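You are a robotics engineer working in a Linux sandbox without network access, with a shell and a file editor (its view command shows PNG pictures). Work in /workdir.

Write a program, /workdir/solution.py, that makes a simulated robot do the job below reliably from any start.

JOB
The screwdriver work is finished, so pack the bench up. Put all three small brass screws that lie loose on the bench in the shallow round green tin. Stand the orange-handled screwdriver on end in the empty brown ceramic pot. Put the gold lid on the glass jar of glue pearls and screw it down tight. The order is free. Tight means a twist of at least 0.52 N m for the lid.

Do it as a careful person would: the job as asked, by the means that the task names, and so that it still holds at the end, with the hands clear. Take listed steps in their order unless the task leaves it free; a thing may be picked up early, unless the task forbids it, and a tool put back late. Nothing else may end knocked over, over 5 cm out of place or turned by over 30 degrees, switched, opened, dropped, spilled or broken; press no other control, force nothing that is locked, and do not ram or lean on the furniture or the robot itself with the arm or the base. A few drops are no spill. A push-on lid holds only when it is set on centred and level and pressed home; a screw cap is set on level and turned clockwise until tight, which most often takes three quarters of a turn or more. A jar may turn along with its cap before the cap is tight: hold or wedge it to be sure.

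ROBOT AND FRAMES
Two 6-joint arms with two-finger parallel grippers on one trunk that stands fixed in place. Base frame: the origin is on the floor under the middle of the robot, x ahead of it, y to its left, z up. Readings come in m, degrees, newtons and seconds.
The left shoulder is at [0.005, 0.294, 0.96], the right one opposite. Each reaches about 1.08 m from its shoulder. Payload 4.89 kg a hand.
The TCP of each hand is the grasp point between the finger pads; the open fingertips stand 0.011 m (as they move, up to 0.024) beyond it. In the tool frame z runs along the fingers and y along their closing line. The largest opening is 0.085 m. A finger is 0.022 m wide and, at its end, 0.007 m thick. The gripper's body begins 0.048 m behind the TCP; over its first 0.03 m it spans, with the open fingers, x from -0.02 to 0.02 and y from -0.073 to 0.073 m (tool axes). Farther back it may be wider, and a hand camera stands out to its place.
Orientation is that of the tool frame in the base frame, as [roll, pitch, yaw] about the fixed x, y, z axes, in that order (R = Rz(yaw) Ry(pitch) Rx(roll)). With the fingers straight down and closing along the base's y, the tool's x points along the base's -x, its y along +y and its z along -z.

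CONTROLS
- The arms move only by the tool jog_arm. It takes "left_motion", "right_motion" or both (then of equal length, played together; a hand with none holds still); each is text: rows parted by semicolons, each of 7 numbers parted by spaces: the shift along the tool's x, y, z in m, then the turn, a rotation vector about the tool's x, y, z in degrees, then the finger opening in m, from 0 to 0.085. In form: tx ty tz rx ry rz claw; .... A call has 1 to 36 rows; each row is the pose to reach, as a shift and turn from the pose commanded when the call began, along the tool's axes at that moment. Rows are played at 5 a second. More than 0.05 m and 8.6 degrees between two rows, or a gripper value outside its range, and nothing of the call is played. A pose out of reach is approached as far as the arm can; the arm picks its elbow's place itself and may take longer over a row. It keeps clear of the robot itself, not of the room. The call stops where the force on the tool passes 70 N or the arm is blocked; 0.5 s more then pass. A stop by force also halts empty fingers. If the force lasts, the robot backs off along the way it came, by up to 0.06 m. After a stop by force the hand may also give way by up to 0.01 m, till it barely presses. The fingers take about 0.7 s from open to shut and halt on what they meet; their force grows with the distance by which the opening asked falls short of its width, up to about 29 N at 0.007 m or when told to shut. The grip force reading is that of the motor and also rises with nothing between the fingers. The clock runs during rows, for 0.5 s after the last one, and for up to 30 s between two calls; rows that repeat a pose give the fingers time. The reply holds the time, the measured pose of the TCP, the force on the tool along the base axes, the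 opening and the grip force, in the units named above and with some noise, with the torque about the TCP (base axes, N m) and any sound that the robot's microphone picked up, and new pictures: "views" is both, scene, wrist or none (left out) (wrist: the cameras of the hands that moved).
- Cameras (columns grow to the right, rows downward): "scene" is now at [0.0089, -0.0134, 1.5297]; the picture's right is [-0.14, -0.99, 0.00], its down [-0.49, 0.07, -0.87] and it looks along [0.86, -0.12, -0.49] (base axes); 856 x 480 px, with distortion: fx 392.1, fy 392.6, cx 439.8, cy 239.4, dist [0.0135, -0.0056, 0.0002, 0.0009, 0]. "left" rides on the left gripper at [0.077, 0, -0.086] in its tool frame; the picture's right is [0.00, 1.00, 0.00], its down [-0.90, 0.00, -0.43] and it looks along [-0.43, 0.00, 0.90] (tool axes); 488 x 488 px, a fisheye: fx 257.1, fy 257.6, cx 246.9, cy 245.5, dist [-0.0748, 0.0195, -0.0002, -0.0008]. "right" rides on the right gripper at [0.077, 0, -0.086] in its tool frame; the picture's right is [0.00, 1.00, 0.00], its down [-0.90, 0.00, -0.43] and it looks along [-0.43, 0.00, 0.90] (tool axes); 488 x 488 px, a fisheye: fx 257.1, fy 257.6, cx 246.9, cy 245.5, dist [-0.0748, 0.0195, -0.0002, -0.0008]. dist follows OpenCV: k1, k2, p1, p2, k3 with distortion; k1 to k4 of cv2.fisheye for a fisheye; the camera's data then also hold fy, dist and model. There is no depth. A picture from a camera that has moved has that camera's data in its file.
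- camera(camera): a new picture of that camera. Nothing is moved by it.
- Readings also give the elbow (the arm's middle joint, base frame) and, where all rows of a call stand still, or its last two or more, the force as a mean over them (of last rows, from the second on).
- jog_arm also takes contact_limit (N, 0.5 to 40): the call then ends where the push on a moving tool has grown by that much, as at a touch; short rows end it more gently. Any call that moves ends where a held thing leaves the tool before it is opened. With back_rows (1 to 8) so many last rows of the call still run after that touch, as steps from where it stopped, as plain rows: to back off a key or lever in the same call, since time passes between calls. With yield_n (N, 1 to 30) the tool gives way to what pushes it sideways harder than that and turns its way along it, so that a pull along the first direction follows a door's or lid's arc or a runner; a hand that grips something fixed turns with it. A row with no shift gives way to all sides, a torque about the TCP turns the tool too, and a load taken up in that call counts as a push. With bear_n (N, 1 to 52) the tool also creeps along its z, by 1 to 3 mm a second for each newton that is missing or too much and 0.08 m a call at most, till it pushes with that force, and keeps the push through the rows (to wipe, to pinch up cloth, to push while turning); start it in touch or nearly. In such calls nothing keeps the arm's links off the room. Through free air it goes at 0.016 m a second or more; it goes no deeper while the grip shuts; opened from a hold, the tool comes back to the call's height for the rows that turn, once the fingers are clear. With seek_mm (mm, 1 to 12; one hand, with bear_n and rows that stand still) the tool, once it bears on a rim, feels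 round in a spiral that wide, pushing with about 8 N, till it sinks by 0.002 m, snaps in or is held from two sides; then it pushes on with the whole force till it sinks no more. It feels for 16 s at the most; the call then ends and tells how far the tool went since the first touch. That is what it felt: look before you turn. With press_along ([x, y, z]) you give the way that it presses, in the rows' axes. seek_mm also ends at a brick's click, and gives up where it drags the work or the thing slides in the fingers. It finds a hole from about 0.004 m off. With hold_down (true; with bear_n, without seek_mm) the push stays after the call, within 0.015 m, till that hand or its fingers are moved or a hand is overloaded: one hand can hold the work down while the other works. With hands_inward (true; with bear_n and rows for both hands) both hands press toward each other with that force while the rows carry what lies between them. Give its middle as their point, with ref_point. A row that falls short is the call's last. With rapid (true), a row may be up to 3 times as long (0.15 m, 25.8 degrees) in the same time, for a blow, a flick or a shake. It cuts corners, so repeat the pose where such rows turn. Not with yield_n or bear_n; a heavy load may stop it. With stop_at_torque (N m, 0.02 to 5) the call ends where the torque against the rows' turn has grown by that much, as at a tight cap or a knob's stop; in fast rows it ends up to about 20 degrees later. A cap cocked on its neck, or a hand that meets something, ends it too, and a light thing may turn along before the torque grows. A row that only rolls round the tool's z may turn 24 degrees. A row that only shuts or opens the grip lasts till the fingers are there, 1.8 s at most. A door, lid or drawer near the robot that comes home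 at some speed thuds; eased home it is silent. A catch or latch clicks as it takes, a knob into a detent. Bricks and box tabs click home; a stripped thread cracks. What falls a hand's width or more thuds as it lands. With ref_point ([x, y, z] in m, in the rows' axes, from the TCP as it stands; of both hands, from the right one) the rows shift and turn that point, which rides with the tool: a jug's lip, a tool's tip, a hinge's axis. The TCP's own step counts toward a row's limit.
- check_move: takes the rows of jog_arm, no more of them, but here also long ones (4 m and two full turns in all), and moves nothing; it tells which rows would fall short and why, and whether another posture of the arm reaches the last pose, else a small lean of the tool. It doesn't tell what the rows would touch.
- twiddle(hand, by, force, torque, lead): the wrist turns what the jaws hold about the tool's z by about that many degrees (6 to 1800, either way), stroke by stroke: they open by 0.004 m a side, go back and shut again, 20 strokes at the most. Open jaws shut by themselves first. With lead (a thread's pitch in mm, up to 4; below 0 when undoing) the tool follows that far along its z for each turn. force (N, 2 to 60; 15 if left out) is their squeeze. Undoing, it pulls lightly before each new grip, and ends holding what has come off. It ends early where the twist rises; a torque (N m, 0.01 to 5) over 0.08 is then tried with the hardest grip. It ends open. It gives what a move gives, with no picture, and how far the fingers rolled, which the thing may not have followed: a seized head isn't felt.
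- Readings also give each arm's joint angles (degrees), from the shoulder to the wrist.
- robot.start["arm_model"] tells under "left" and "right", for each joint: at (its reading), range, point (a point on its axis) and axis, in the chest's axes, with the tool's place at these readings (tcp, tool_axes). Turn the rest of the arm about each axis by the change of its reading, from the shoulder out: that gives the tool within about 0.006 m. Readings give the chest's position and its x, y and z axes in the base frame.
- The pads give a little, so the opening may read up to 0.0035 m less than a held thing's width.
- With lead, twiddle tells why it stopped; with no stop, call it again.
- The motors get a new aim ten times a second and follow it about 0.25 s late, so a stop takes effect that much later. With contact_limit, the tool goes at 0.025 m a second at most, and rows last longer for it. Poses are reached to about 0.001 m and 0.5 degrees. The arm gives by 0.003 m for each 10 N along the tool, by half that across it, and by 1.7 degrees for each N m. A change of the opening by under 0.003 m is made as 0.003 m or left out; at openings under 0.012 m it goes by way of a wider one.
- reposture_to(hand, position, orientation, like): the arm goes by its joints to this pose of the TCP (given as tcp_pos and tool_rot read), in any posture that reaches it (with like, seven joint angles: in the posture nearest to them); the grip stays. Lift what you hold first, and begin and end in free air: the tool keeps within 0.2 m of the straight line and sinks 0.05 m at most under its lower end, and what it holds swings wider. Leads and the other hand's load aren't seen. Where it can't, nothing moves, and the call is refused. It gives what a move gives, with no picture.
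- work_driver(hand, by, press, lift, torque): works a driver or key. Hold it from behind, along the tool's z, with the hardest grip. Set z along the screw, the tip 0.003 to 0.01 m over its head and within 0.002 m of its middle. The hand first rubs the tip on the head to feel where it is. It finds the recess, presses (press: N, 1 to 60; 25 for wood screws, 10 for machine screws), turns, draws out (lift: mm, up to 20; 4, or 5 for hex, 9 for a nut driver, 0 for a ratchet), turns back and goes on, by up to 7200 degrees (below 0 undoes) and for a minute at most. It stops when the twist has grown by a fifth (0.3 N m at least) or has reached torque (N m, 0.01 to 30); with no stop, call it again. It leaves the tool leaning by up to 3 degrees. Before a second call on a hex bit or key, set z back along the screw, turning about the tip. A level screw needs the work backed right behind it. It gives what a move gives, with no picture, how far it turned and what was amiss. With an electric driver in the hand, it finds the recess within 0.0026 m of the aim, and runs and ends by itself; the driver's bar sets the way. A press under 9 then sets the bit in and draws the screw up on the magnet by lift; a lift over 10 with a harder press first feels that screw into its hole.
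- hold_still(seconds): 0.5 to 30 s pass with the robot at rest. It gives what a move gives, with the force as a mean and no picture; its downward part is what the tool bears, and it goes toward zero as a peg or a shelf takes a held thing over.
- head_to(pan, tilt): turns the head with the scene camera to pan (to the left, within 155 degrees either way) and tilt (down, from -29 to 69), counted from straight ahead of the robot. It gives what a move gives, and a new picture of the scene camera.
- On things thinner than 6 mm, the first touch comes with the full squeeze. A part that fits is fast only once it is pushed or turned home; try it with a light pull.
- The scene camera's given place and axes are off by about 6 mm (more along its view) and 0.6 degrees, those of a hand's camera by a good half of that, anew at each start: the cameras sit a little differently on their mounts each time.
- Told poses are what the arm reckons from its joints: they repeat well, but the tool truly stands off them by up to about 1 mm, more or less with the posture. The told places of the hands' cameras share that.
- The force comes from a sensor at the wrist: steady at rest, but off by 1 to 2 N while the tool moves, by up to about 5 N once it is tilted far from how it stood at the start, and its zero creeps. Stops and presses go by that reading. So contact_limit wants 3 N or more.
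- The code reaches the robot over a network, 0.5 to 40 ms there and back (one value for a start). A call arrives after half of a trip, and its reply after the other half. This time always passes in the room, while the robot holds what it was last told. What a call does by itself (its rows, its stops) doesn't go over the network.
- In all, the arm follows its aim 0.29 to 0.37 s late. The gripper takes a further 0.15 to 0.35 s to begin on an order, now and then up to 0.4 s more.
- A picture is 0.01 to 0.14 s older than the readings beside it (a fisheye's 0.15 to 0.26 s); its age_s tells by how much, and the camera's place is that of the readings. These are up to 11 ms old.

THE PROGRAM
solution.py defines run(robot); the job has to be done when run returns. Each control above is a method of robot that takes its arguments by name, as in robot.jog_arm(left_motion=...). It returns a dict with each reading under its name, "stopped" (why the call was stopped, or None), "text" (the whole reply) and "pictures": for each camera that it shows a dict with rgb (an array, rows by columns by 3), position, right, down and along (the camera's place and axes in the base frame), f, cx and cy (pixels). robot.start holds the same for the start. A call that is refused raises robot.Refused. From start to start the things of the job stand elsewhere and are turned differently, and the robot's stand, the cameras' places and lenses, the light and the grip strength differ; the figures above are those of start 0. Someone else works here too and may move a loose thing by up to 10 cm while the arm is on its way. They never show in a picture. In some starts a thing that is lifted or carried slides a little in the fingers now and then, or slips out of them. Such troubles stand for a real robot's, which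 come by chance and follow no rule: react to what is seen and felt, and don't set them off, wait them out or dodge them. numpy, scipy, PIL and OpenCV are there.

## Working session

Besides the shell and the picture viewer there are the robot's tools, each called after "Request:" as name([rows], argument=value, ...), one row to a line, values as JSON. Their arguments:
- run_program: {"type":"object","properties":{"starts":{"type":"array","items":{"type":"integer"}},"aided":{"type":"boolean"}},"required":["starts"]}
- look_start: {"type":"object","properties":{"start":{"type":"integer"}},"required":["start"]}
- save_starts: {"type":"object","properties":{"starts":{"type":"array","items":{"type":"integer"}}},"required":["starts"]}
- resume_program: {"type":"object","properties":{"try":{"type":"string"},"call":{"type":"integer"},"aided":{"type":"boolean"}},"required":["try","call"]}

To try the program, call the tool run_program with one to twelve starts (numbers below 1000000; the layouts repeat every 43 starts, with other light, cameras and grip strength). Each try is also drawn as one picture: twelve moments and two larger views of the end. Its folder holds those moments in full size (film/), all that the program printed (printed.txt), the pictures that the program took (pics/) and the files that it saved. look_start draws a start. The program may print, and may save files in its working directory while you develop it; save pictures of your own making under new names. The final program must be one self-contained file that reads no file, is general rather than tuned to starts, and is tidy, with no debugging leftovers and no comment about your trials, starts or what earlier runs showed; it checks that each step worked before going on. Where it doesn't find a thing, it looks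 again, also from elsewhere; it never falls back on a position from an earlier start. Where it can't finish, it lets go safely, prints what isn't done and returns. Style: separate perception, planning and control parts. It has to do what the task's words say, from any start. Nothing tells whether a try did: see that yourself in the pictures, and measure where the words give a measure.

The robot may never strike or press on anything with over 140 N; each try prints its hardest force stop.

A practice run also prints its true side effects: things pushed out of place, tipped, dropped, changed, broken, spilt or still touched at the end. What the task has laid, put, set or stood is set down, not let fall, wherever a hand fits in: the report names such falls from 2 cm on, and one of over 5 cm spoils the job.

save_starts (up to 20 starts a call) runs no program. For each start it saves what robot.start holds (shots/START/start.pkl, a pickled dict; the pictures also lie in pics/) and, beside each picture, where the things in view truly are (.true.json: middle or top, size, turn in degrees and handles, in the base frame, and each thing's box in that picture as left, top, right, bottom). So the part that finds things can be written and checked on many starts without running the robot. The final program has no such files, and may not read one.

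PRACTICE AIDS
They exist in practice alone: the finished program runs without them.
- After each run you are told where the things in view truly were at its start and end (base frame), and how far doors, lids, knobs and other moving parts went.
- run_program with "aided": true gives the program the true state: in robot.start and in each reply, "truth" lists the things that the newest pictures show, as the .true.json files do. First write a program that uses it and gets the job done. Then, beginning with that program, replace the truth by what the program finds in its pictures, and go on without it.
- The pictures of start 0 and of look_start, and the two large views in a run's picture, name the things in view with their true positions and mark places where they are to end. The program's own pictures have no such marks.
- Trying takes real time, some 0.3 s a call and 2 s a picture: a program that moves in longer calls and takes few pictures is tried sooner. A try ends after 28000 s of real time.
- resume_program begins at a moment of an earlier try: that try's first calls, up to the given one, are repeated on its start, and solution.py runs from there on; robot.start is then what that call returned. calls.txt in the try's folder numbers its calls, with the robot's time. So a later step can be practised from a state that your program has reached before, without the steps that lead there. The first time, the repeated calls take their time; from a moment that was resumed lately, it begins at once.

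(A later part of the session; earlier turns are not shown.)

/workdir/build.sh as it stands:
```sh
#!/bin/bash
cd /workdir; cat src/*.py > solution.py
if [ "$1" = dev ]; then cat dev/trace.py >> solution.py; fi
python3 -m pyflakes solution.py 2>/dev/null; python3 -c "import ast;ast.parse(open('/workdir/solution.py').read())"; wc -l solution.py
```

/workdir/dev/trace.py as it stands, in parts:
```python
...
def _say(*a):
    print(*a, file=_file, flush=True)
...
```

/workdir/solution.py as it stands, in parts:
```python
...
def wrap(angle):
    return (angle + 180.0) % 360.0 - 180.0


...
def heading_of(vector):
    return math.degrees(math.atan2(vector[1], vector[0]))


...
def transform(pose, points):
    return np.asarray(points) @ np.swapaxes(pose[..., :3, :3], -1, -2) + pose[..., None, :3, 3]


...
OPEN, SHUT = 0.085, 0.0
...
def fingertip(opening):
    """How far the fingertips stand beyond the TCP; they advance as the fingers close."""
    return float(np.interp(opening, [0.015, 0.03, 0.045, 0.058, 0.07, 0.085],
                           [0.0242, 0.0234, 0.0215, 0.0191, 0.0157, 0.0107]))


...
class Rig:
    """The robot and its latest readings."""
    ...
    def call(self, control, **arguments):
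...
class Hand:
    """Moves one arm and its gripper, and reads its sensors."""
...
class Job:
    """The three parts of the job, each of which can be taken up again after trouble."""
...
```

```bash
cd /workdir && cat > dev/cap.py <<'EOF'

# ---- experiment: screws (and then the jar) only, for a limited time
_CAP = 600.0
class _Enough(BaseException): pass
_tc = Rig.call
def _capped(self, control, **k):
    if self.readings['time'] > _CAP: raise _Enough()
    return _tc(self, control, **k)
Rig.call = _capped
_pinch = Hand.pinch
def _tell_screw(self, what):
    self.rig.call('camera', camera=self.side)
    T = self.pose; tip = transform(T, [[0, 0, fingertip(SHUT)]])[0]
    for t in sorted(_TRUTH.get('screw', []), key=lambda t: np.linalg.norm(t['centre'] - tip))[:1]:
        _say('  PINCH', what, 'pic', len(_LOG) - 1, 'screw-tip in tool mm', (T[:3, :3].T @ (t['centre'] - tip) * 1e3).round(1), 'yaw rel', round(wrap(t['yaw'] - heading_of(T[:3, 1]) + 90)), 'tilt', t['tilt'], 'z', round(t['centre'][2] - 0.935, 4), 'w', self.width)
def _p(self):
    _tell_screw(self, 'before')
    try: _pinch(self)
    finally: _tell_screw(self, 'after')
Hand.pinch = _p
Job.stand_driver = lambda self: None
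_run = run
def run(robot):
    try: _run(robot)
    except _Enough: print('capped')
EOF
./build.sh dev && cat dev/cap.py >> solution.py && python3 -c "import ast;ast.parse(open('solution.py').read())"
```

```text
2185 solution.py
```

Request:
run_program(starts=[34,38,37,77,81,120,124,163,167,80,68,87], aided=true)

```text
start 34: the program ran to its end; ended at 468 s after 181 calls; force stops 0; side effects: none; picture: runs/039_start34/film.png
truly, at the start (base frame, m): green tin middle [0.716, -0.428, 0.945], turned 40.0 degrees; cross screwdriver middle [0.61, 0.062, 0.95], turned 80.0 degrees; brush jar middle [0.734, -0.098, 0.977], turned -47.0 degrees; jar of glue pearls middle [0.738, 0.065, 0.989], turned 126.0 degrees; lid middle [0.72, 0.2, 0.942], turned -90.0 degrees
truly, at the end (base frame, m): green tin middle [0.715, -0.428, 0.945], turned 40.0 degrees; cross screwdriver middle [0.61, 0.062, 0.95], turned 80.0 degrees; brush jar middle [0.734, -0.098, 0.977], turned -47.0 degrees; jar of glue pearls middle [0.738, 0.063, 0.989], turned 126.0 degrees; polishing rag middle [0.712, 0.695, 0.938], its own corners [[0.601, 0.782, 0.938], [0.628, 0.585, 0.941], [0.823, 0.611, 0.939], [0.799, 0.805, 0.938]], 100% lying open
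truly, parts that move: glue pot switch turns from -14 (shut) to 14 (open) degrees: -14 at the start, -14 to -14 on the way, -14 at the end; kitchen scale tare button slides from 0 (shut) to 2 (open) mm: -0 at the start, -0 to -0 on the way, -0 at the end; jacket thermometer needle turns from 0 (shut) to 270 (open) degrees: 0 at the start, 0 to 0 on the way, 0 at the end
Done: all three screws in the tin.
The lid is tight at 0.78 N m.
Done: the lid tight on the jar, and the jar in its place.
Done: the screwdriver on end in the pot.
calls 181 time 467.6 cpu 93

start 38: the program ran to its end; ended at 621 s after 187 calls; force stops 0; side effects: none; picture: runs/039_start38/film.png
truly, at the start (base frame, m): green tin middle [0.698, -0.423, 0.945], turned 147.0 degrees; cross screwdriver middle [0.717, -0.148, 0.95], turned 107.0 degrees; brush jar middle [0.823, -0.052, 0.977], turned -75.0 degrees; jar of glue pearls middle [0.823, 0.107, 0.989], turned -22.0 degrees
truly, at the end (base frame, m): spare capstan middle [1.04, -0.114, 0.94], turned -117.0 degrees; green tin middle [0.699, -0.423, 0.945], turned 147.0 degrees; spare capstan middle [0.701, -0.408, 0.944], turned -98.0 degrees; spare capstan middle [0.696, -0.438, 0.944], turned 80.0 degrees; cross screwdriver middle [0.717, -0.148, 0.95], turned 107.0 degrees; brush jar middle [0.823, -0.052, 0.977], turned -75.0 degrees; jar of glue pearls middle [0.823, 0.107, 0.989], turned -22.0 degrees; white keytop middle [1.0, -0.405, 0.956], turned -90.0 degrees; white keytop middle [1.0, -0.37, 0.956], turned -90.0 degrees; white keytop middle [1.0, -0.44, 0.956], turned -90.0 degrees; white keytop middle [1.0, -0.335, 0.956], turned -90.0 degrees; white keytop middle [1.0, -0.475, 0.956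], turned -90.0 degrees; white keytop middle [1.0, -0.3, 0.956], turned -90.0 degrees; keytop rack middle [0.997, -0.44, 0.95], turned -90.0 degrees; white keytop middle [1.0, -0.51, 0.956], turned -90.0 degrees; white keytop middle [1.0, -0.545, 0.956], turned -90.0 degrees
truly, parts that move: glue pot switch turns from -14 (shut) to 14 (open) degrees: -14 at the start, -14 to -14 on the way, -14 at the end; kitchen scale tare button slides from 0 (shut) to 2 (open) mm: -0 at the start, -0 to -0 on the way, -0 at the end; liner thermometer needle turns from 0 (shut) to 270 (open) degrees: 0 at the start, 0 to 0 on the way, 0 at the end; jacket thermometer needle turns from 0 (shut) to 270 (open) degrees: 0 at the start, 0 to 0 on the way, 0 at the end
Trouble: the screw shows in another place at each look.
Trouble: the screw shows in another place at each look.
calls 187 time 621.1 cpu 283
capped

start 37: the program ran to its end; ended at 601 s after 221 calls; force stops 0; side effects: glue jar was pushed out of place; glue jar/cap is still touched; picture: runs/039_start37/film.png
truly, at the start (base frame, m): green tin middle [0.837, -0.324, 0.945], turned 102.0 degrees; spare capstan middle [0.664, -0.137, 0.94], turned 87.0 degrees; spare capstan middle [0.679, -0.077, 0.94], turned -4.0 degrees; cross screwdriver middle [0.674, 0.137, 0.95], turned -113.0 degrees; brush jar middle [0.787, 0.054, 0.977], turned -82.0 degrees; jar of glue pearls middle [0.771, 0.383, 0.989], turned -81.0 degrees
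truly, at the end (base frame, m): spare capstan middle [0.83, -0.319, 0.944], turned -17.0 degrees; green tin middle [0.839, -0.32, 0.945], turned 102.0 degrees; spare capstan middle [0.837, -0.342, 0.941], turned 34.0 degrees; spare capstan middle [0.844, -0.297, 0.944], turned -102.0 degrees; cross screwdriver middle [0.674, 0.137, 0.95], turned -113.0 degrees; brush jar middle [0.787, 0.054, 0.977], turned -82.0 degrees; jar of glue pearls middle [0.701, 0.029, 0.989], turned -81.0 degrees; lid middle [0.698, 0.031, 1.051], turned -88.0 degrees; loose bare key middle [0.905, 0.077, 0.973], turned -90.0 degrees; loose bare key middle [0.938, 0.077, 0.973], turned -90.0 degrees; key cradle middle [0.938, 0.065, 0.951], turned -90.0 degrees; loose bare key middle [0.971, 0.077, 0.973], turned -90.0 degrees; glue pot switch middle [1.014, 0.183, 0.982], turned to -14.0 degrees (shut -14.0, open 14.0); white keytop middle [1.0, -0.25, 0.956], turned -90.0 degrees; tin of key leads middle [1.05, -0.145, 0.945], turned -90.0 degrees; mixing cup middle [0.97, 0.36, 0.978], turned -90.0 degrees
truly, parts that move: glue pot switch turns from -14 (shut) to 14 (open) degrees: -14 at the start, -14 to -14 on the way, -14 at the end; kitchen scale tare button slides from 0 (shut) to 2 (open) mm: -0 at the start, -0 to -0 on the way, -0 at the end; jacket thermometer needle turns from 0 (shut) to 270 (open) degrees: 0 at the start, 0 to 0 on the way, 0 at the end
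Trouble: the screw slipped in the fingers.
Done: all three screws in the tin.
calls 221 time 601.1 cpu 191
capped

start 77: the program ran to its end; ended at 482 s after 179 calls; force stops 0; side effects: none; picture: runs/039_start77/film.png
truly, at the start (base frame, m): green tin middle [0.716, -0.428, 0.945], turned 40.0 degrees; cross screwdriver middle [0.61, 0.062, 0.95], turned 80.0 degrees; brush jar middle [0.734, -0.098, 0.977], turned -47.0 degrees; jar of glue pearls middle [0.738, 0.065, 0.989], turned 126.0 degrees
truly, at the end (base frame, m): green tin middle [0.716, -0.428, 0.945], turned 39.0 degrees; cross screwdriver middle [0.61, 0.062, 0.95], turned 80.0 degrees; brush jar middle [0.734, -0.098, 0.977], turned -47.0 degrees; jar of glue pearls middle [0.738, 0.065, 0.989], turned 126.0 degrees; polishing rag middle [0.712, 0.695, 0.938], its own corners [[0.601, 0.782, 0.938], [0.628, 0.585, 0.941], [0.823, 0.611, 0.939], [0.799, 0.805, 0.938]], 100% lying open
truly, parts that move: glue pot switch turns from -14 (shut) to 14 (open) degrees: -14 at the start, -14 to -14 on the way, -14 at the end; kitchen scale tare button slides from 0 (shut) to 2 (open) mm: -0 at the start, -0 to -0 on the way, -0 at the end; jacket thermometer needle turns from 0 (shut) to 270 (open) degrees: 0 at the start, 0 to 0 on the way, 0 at the end
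Done: all three screws in the tin.
The lid is tight at 0.75 N m.
Done: the lid tight on the jar, and the jar in its place.
Done: the screwdriver on end in the pot.
calls 179 time 482.0 cpu 101

start 81: the program ran to its end; ended at 621 s after 207 calls; force stops 0; side effects: none; picture: runs/039_start81/film.png
truly, at the start (base frame, m): green tin middle [0.698, -0.423, 0.945], turned 146.0 degrees; spare capstan middle [0.836, -0.182, 0.94], turned 95.0 degrees; spare capstan middle [0.756, 0.025, 0.94], turned 145.0 degrees; cross screwdriver middle [0.717, -0.148, 0.95], turned 106.0 degrees; brush jar middle [0.823, -0.052, 0.977], turned -75.0 degrees; jar of glue pearls middle [0.823, 0.107, 0.989], turned -22.0 degrees; lid middle [0.77, 0.25, 0.942], turned -90.0 degrees
truly, at the end (base frame, m): spare capstan middle [0.712, -0.428, 0.944], turned -51.0 degrees; green tin middle [0.698, -0.423, 0.945], turned 146.0 degrees; spare capstan middle [0.7, -0.406, 0.941], turned -97.0 degrees; spare capstan middle [0.695, -0.438, 0.944], turned 82.0 degrees; cross screwdriver middle [0.717, -0.148, 0.95], turned 106.0 degrees; brush jar middle [0.823, -0.052, 0.977], turned -75.0 degrees; jar of glue pearls middle [0.79, 0.12, 0.989], turned -22.0 degrees; loose bare key middle [0.905, 0.027, 0.973], turned -90.0 degrees; loose bare key middle [0.938, 0.027, 0.973], turned -90.0 degrees; lid middle [0.678, 0.258, 0.942], turned -92.0 degrees; key cradle middle [0.938, 0.015, 0.951], turned -90.0 degrees; loose bare key middle [0.971, 0.027, 0.973], turned -90.0 degrees; glue pot switch middle [1.014, 0.133, 0.982], turned to -14.0 degrees (shut -14.0, open 14.0); mixing cup middle [0.97, 0.31, 0.978], turned -90.0 degrees; electric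 glue pot middle [1.107, 0.15, 0.997], turned -90.0 degrees; glue pot liner middle [1.125, 0.15, 1.056], turned -90.0 degrees
truly, parts that move: glue pot switch turns from -14 (shut) to 14 (open) degrees: -14 at the start, -14 to -14 on the way, -14 at the end; kitchen scale tare button slides from 0 (shut) to 2 (open) mm: -0 at the start, -0 to -0 on the way, -0 at the end; liner thermometer needle turns from 0 (shut) to 270 (open) degrees: 0 at the start, 0 to 0 on the way, 0 at the end; jacket thermometer needle turns from 0 (shut) to 270 (open) degrees: 0 at the start, 0 to 0 on the way, 0 at the end
Trouble: the screw does not show where it was expected.
Done: all three screws in the tin.
Trouble: the lid slipped in the fingers.
calls 207 time 621.3 cpu 223
capped

start 120: the program ran to its end; ended at 624 s after 163 calls; force stops 0; side effects: none; picture: runs/039_start120/film.png
truly, at the start (base frame, m): spare capstan middle [0.777, -0.2, 0.94], turned 71.0 degrees; green tin middle [0.716, -0.428, 0.945], turned 40.0 degrees; spare capstan middle [0.715, -0.207, 0.94], turned -102.0 degrees; spare capstan middle [0.814, -0.024, 0.94], turned 89.0 degrees; cross screwdriver middle [0.61, 0.062, 0.95], turned 80.0 degrees; brush jar middle [0.734, -0.098, 0.977], turned -47.0 degrees; jar of glue pearls middle [0.738, 0.065, 0.989], turned 126.0 degrees; lid middle [0.72, 0.2, 0.942], turned -90.0 degrees
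truly, at the end (base frame, m): green tin middle [0.716, -0.428, 0.945], turned 39.0 degrees; spare capstan middle [0.811, -0.031, 0.94], turned 94.0 degrees; cross screwdriver middle [0.61, 0.062, 0.95], turned 80.0 degrees; brush jar middle [0.734, -0.098, 0.977], turned -47.0 degrees; jar of glue pearls middle [0.738, 0.065, 0.989], turned 126.0 degrees; loose bare key middle [0.855, -0.023, 0.973], turned -90.0 degrees; loose bare key middle [0.888, -0.023, 0.973], turned -90.0 degrees; key cradle middle [0.888, -0.035, 0.951], turned -90.0 degrees; loose bare key middle [0.921, -0.023, 0.973], turned -90.0 degrees; glue pot switch middle [0.964, 0.083, 0.982], turned to -14.0 degrees (shut -14.0, open 14.0); jacket thermometer needle middle [0.963, 0.13, 0.983], turned to 0.0 degrees (shut 0.0, open 270.0); lid middle [0.72, 0.2, 0.942], turned -90.0 degrees; key lead middle [0.977, -0.237, 0.944], turned -90.0 degrees; key lead middle [0.995, -0.221, 0.944], turned -90.0 degrees; electric glue pot middle [1.057, 0.1, 0.997], turned -90.0 degrees; key lead middle [0.982, -0.262, 0.944], turned -90.0 degrees
truly, parts that move: kitchen scale tare button slides from 0 (shut) to 2 (open) mm: -0 at the start, -0 to -0 on the way, -0 at the end; glue pot switch turns from -14 (shut) to 14 (open) degrees: -14 at the start, -14 to -14 on the way, -14 at the end; jacket thermometer needle turns from 0 (shut) to 270 (open) degrees: 0 at the start, 0 to 0 on the way, 0 at the end
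Trouble: a finger catches on something beside the screw.
calls 163 time 624.5 cpu 336
capped

start 124: the program ran to its end; ended at 603 s after 212 calls; force stops 0; side effects: none; picture: runs/039_start124/film.png
truly, at the start (base frame, m): green tin middle [0.698, -0.423, 0.945], turned 146.0 degrees; spare capstan middle [0.836, -0.182, 0.94], turned 95.0 degrees; spare capstan middle [0.756, 0.025, 0.94], turned 145.0 degrees; cross screwdriver middle [0.717, -0.148, 0.95], turned 106.0 degrees; brush jar middle [0.823, -0.052, 0.977], turned -75.0 degrees; jar of glue pearls middle [0.823, 0.107, 0.989], turned -22.0 degrees; lid middle [0.77, 0.25, 0.942], turned -90.0 degrees
truly, at the end (base frame, m): cross screwdriver middle [0.717, -0.148, 0.95], turned 106.0 degrees; brush jar middle [0.823, -0.052, 0.977], turned -75.0 degrees; jar of glue pearls middle [0.793, 0.122, 0.989], turned -22.0 degrees; lid middle [0.793, 0.122, 1.042], turned -109.0 degrees; loose bare key middle [0.905, 0.027, 0.973], turned -90.0 degrees; loose bare key middle [0.938, 0.027, 0.973], turned -90.0 degrees; key cradle middle [0.938, 0.015, 0.951], turned -90.0 degrees; loose bare key middle [0.971, 0.027, 0.973], turned -90.0 degrees; glue pot switch middle [1.014, 0.133, 0.982], turned to -14.0 degrees (shut -14.0, open 14.0); jacket thermometer needle middle [1.013, 0.18, 0.983], turned to 0.0 degrees (shut 0.0, open 270.0); mixing cup middle [0.97, 0.31, 0.978], turned -90.0 degrees; electric glue pot middle [1.107, 0.15, 0.997], turned -90.0 degrees; key lead middle [1.029, -0.187, 0.944], turned -89.0 degrees; key lead middle [1.046, -0.17, 0.944], turned -89.0 degrees; glue pot liner middle [1.125, 0.15, 1.056], turned -90.0 degrees; key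 lead middle [1.034, -0.211, 0.944], turned -89.0 degrees
truly, parts that move: glue pot switch turns from -14 (shut) to 14 (open) degrees: -14 at the start, -14 to -14 on the way, -14 at the end; kitchen scale tare button slides from 0 (shut) to 2 (open) mm: -0 at the start, -0 to -0 on the way, -0 at the end; liner thermometer needle turns from 0 (shut) to 270 (open) degrees: 0 at the start, 0 to 0 on the way, 0 at the end; jacket thermometer needle turns from 0 (shut) to 270 (open) degrees: 0 at the start, 0 to 0 on the way, 0 at the end
Trouble: the fingers met something on their way to the screw.
Done: all three screws in the tin.
calls 212 time 602.9 cpu 205
capped

start 163: the program ran to its end; ended at 484 s after 196 calls; force stops 0; side effects: none; picture: runs/039_start163/film.png
truly, at the start (base frame, m): spare capstan middle [0.777, -0.2, 0.94], turned 71.0 degrees; green tin middle [0.716, -0.428, 0.945], turned 40.0 degrees; spare capstan middle [0.715, -0.207, 0.94], turned -102.0 degrees; spare capstan middle [0.814, -0.024, 0.94], turned 89.0 degrees; cross screwdriver middle [0.61, 0.062, 0.95], turned 80.0 degrees; brush jar middle [0.734, -0.098, 0.977], turned -47.0 degrees; jar of glue pearls middle [0.738, 0.065, 0.989], turned 126.0 degrees
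truly, at the end (base frame, m): spare capstan middle [0.707, -0.443, 0.944], turned 58.0 degrees; green tin middle [0.716, -0.429, 0.945], turned 39.0 degrees; spare capstan middle [0.732, -0.422, 0.944], turned -159.0 degrees; cross screwdriver middle [0.61, 0.062, 0.95], turned 80.0 degrees; brush jar middle [0.734, -0.098, 0.977], turned -47.0 degrees; jar of glue pearls middle [0.738, 0.064, 0.989], turned 127.0 degrees; polishing rag middle [0.712, 0.695, 0.938], its own corners [[0.601, 0.782, 0.938], [0.628, 0.585, 0.941], [0.823, 0.611, 0.939], [0.799, 0.805, 0.938]], 100% lying open
truly, parts that move: kitchen scale tare button slides from 0 (shut) to 2 (open) mm: -0 at the start, -0 to -0 on the way, -0 at the end; glue pot switch turns from -14 (shut) to 14 (open) degrees: -14 at the start, -14 to -14 on the way, -14 at the end; jacket thermometer needle turns from 0 (shut) to 270 (open) degrees: 0 at the start, 0 to 0 on the way, 0 at the end
Done: all three screws in the tin.
The lid is tight at 0.75 N m.
Done: the lid tight on the jar, and the jar in its place.
Done: the screwdriver on end in the pot.
calls 196 time 483.9 cpu 99

start 167: the program ran to its end; ended at 602 s after 204 calls; force stops 0; side effects: none; picture: runs/039_start167/film.png
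truly, at the start (base frame, m): green tin middle [0.698, -0.423, 0.945], turned 147.0 degrees; spare capstan middle [0.836, -0.181, 0.94], turned 95.0 degrees; spare capstan middle [0.756, 0.025, 0.94], turned 145.0 degrees; cross screwdriver middle [0.717, -0.148, 0.95], turned 107.0 degrees; brush jar middle [0.823, -0.052, 0.977], turned -75.0 degrees; jar of glue pearls middle [0.823, 0.107, 0.989], turned -22.0 degrees
truly, at the end (base frame, m): cross screwdriver middle [0.717, -0.148, 0.95], turned 107.0 degrees; brush jar middle [0.823, -0.052, 0.977], turned -75.0 degrees; jar of glue pearls middle [0.791, 0.122, 0.989], turned -22.0 degrees; lid middle [0.791, 0.122, 1.042], turned -99.0 degrees; loose bare key middle [0.905, 0.027, 0.973], turned -90.0 degrees; loose bare key middle [0.938, 0.027, 0.973], turned -90.0 degrees; key cradle middle [0.938, 0.015, 0.951], turned -90.0 degrees; loose bare key middle [0.97, 0.027, 0.973], turned -90.0 degrees; glue pot switch middle [1.014, 0.133, 0.982], turned to -14.0 degrees (shut -14.0, open 14.0); mixing cup middle [0.97, 0.31, 0.978], turned -90.0 degrees; kitchen scale tare button middle [0.934, 0.425, 0.954], slid to -0.0 (shut 0.0, open 0.002); electric glue pot middle [1.107, 0.15, 0.997], turned -90.0 degrees; glue pot liner middle [1.125, 0.15, 1.056], turned -90.0 degrees; liner thermometer needle middle [1.168, 0.15, 1.109], turned to 0.0 degrees (shut 0.0, open 270.0); kitchen scale middle [1.02, 0.48, 0.944], turned -90.0 degrees; key lead middle [1.047, -0.17, 0.944], turned -91.0 degrees
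truly, parts that move: glue pot switch turns from -14 (shut) to 14 (open) degrees: -14 at the start, -14 to -14 on the way, -14 at the end; kitchen scale tare button slides from 0 (shut) to 2 (open) mm: -0 at the start, -0 to -0 on the way, -0 at the end; jacket thermometer needle turns from 0 (shut) to 270 (open) degrees: 0 at the start, 0 to 0 on the way, 0 at the end; liner thermometer needle turns from 0 (shut) to 270 (open) degrees: 0 at the start, 0 to 0 on the way, 0 at the end
Trouble: the screw slipped in the fingers.
Done: all three screws in the tin.
calls 204 time 602.5 cpu 202
capped

start 80: the program ran to its end; ended at 602 s after 167 calls; force stops 0; side effects: none; picture: runs/039_start80/film.png
truly, at the start (base frame, m): green tin middle [0.837, -0.324, 0.945], turned 102.0 degrees; spare capstan middle [0.664, -0.138, 0.94], turned 87.0 degrees; cross screwdriver middle [0.674, 0.137, 0.95], turned -113.0 degrees; brush jar middle [0.787, 0.054, 0.977], turned -82.0 degrees; jar of glue pearls middle [0.771, 0.383, 0.989], turned -81.0 degrees
truly, at the end (base frame, m): spare capstan middle [0.796, 0.105, 0.939], turned -174.0 degrees; green tin middle [0.837, -0.324, 0.945], turned 102.0 degrees; spare capstan middle [0.827, -0.339, 0.944], turned 60.0 degrees; spare capstan middle [0.842, -0.313, 0.944], turned -117.0 degrees; cross screwdriver middle [0.674, 0.137, 0.95], turned -113.0 degrees; brush jar middle [0.787, 0.054, 0.977], turned -82.0 degrees; jar of glue pearls middle [0.771, 0.383, 0.989], turned -81.0 degrees; white keytop middle [1.0, -0.39, 0.956], turned -90.0 degrees; white keytop middle [1.0, -0.425, 0.956], turned -90.0 degrees; white keytop middle [1.0, -0.355, 0.956], turned -90.0 degrees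; white keytop middle [1.0, -0.46, 0.956], turned -90.0 degrees; white keytop middle [1.0, -0.32, 0.956], turned -90.0 degrees; white keytop middle [1.0, -0.495, 0.956], turned -90.0 degrees; white keytop middle [1.0, -0.285, 0.956], turned -90.0 degrees; keytop rack middle [0.997, -0.39, 0.95], turned -90.0 degrees; white keytop middle [1.0, -0.53, 0.956], turned -90.0 degrees
truly, parts that move: glue pot switch turns from -14 (shut) to 14 (open) degrees: -14 at the start, -14 to -14 on the way, -14 at the end; kitchen scale tare button slides from 0 (shut) to 2 (open) mm: -0 at the start, -0 to -0 on the way, -0 at the end; liner thermometer needle turns from 0 (shut) to 270 (open) degrees: 0 at the start, 0 to 0 on the way, 0 at the end; jacket thermometer needle turns from 0 (shut) to 270 (open) degrees: 0 at the start, 0 to 0 on the way, 0 at the end; white piano key one turns from 0 (shut) to 2 (open) degrees: -0 at the start, -0 to -0 on the way, -0 at the end
Trouble: the screw shows in another place at each look.
Trouble: the screw slipped in the fingers.
calls 167 time 601.9 cpu 281
capped

start 68: the program ran to its end; ended at 454 s after 180 calls; force stops 0; side effects: none; picture: runs/039_start68/film.png
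truly, at the start (base frame, m): spare capstan middle [0.651, -0.147, 0.94], turned 78.0 degrees; green tin middle [0.802, -0.201, 0.945], turned 142.0 degrees; spare capstan middle [0.649, -0.317, 0.94], turned -138.0 degrees; cross screwdriver middle [0.675, 0.041, 0.95], turned -67.0 degrees; brush jar middle [0.818, 0.124, 0.977], turned 161.0 degrees; jar of glue pearls middle [0.846, 0.337, 0.989], turned 73.0 degrees
truly, at the end (base frame, m): spare capstan middle [0.788, -0.211, 0.944], turned 38.0 degrees; green tin middle [0.802, -0.201, 0.945], turned 142.0 degrees; cross screwdriver middle [0.675, 0.041, 0.95], turned -67.0 degrees; brush jar middle [0.818, 0.124, 0.977], turned 161.0 degrees; jar of glue pearls middle [0.845, 0.336, 0.989], turned 77.0 degrees
truly, parts that move: glue pot switch turns from -14 (shut) to 14 (open) degrees: -14 at the start, -14 to -14 on the way, -14 at the end; kitchen scale tare button slides from 0 (shut) to 2 (open) mm: -0 at the start, -0 to -0 on the way, -0 at the end; jacket thermometer needle turns from 0 (shut) to 270 (open) degrees: 0 at the start, 0 to 0 on the way, 0 at the end
Done: all three screws in the tin.
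The lid is tight at 0.74 N m.
Done: the lid tight on the jar, and the jar in its place.
Done: the screwdriver on end in the pot.
calls 180 time 453.9 cpu 78

start 87: the program ran to its end; ended at 553 s after 209 calls; force stops 0; side effects: none; picture: runs/039_start87/film.png
truly, at the start (base frame, m): spare capstan middle [0.835, -0.272, 0.94], turned -132.0 degrees; green tin middle [0.685, -0.308, 0.945], turned 87.0 degrees; spare capstan middle [0.8, -0.399, 0.94], turned -2.0 degrees; cross screwdriver middle [0.713, 0.07, 0.95], turned -71.0 degrees; brush jar middle [0.823, -0.142, 0.977], turned -25.0 degrees; jar of glue pearls middle [0.828, 0.153, 0.989], turned 88.0 degrees; lid middle [0.77, 0.25, 0.942], turned -90.0 degrees
truly, at the end (base frame, m): spare capstan middle [0.695, -0.307, 0.944], turned -156.0 degrees; green tin middle [0.681, -0.31, 0.945], turned 87.0 degrees; spare capstan middle [0.665, -0.32, 0.944], turned 18.0 degrees; spare capstan middle [0.673, -0.295, 0.944], turned -65.0 degrees; cross screwdriver middle [0.713, 0.07, 0.95], turned -71.0 degrees; brush jar middle [0.823, -0.142, 0.977], turned -25.0 degrees; jar of glue pearls middle [0.829, 0.155, 0.989], turned 88.0 degrees
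truly, parts that move: kitchen scale tare button slides from 0 (shut) to 2 (open) mm: -0 at the start, -0 to -0 on the way, -0 at the end; glue pot switch turns from -14 (shut) to 14 (open) degrees: -14 at the start, -14 to -14 on the way, -14 at the end; liner thermometer needle turns from 0 (shut) to 270 (open) degrees: 0 at the start, 0 to 0 on the way, 0 at the end; jacket thermometer needle turns from 0 (shut) to 270 (open) degrees: 0 at the start, 0 to 0 on the way, 0 at the end
Trouble: the screw does not show where it was expected.
Done: all three screws in the tin.
The lid is tight at 0.72 N m.
Done: the lid tight on the jar, and the jar in its place.
Done: the screwdriver on end in the pot.
calls 209 time 553.4 cpu 139
```

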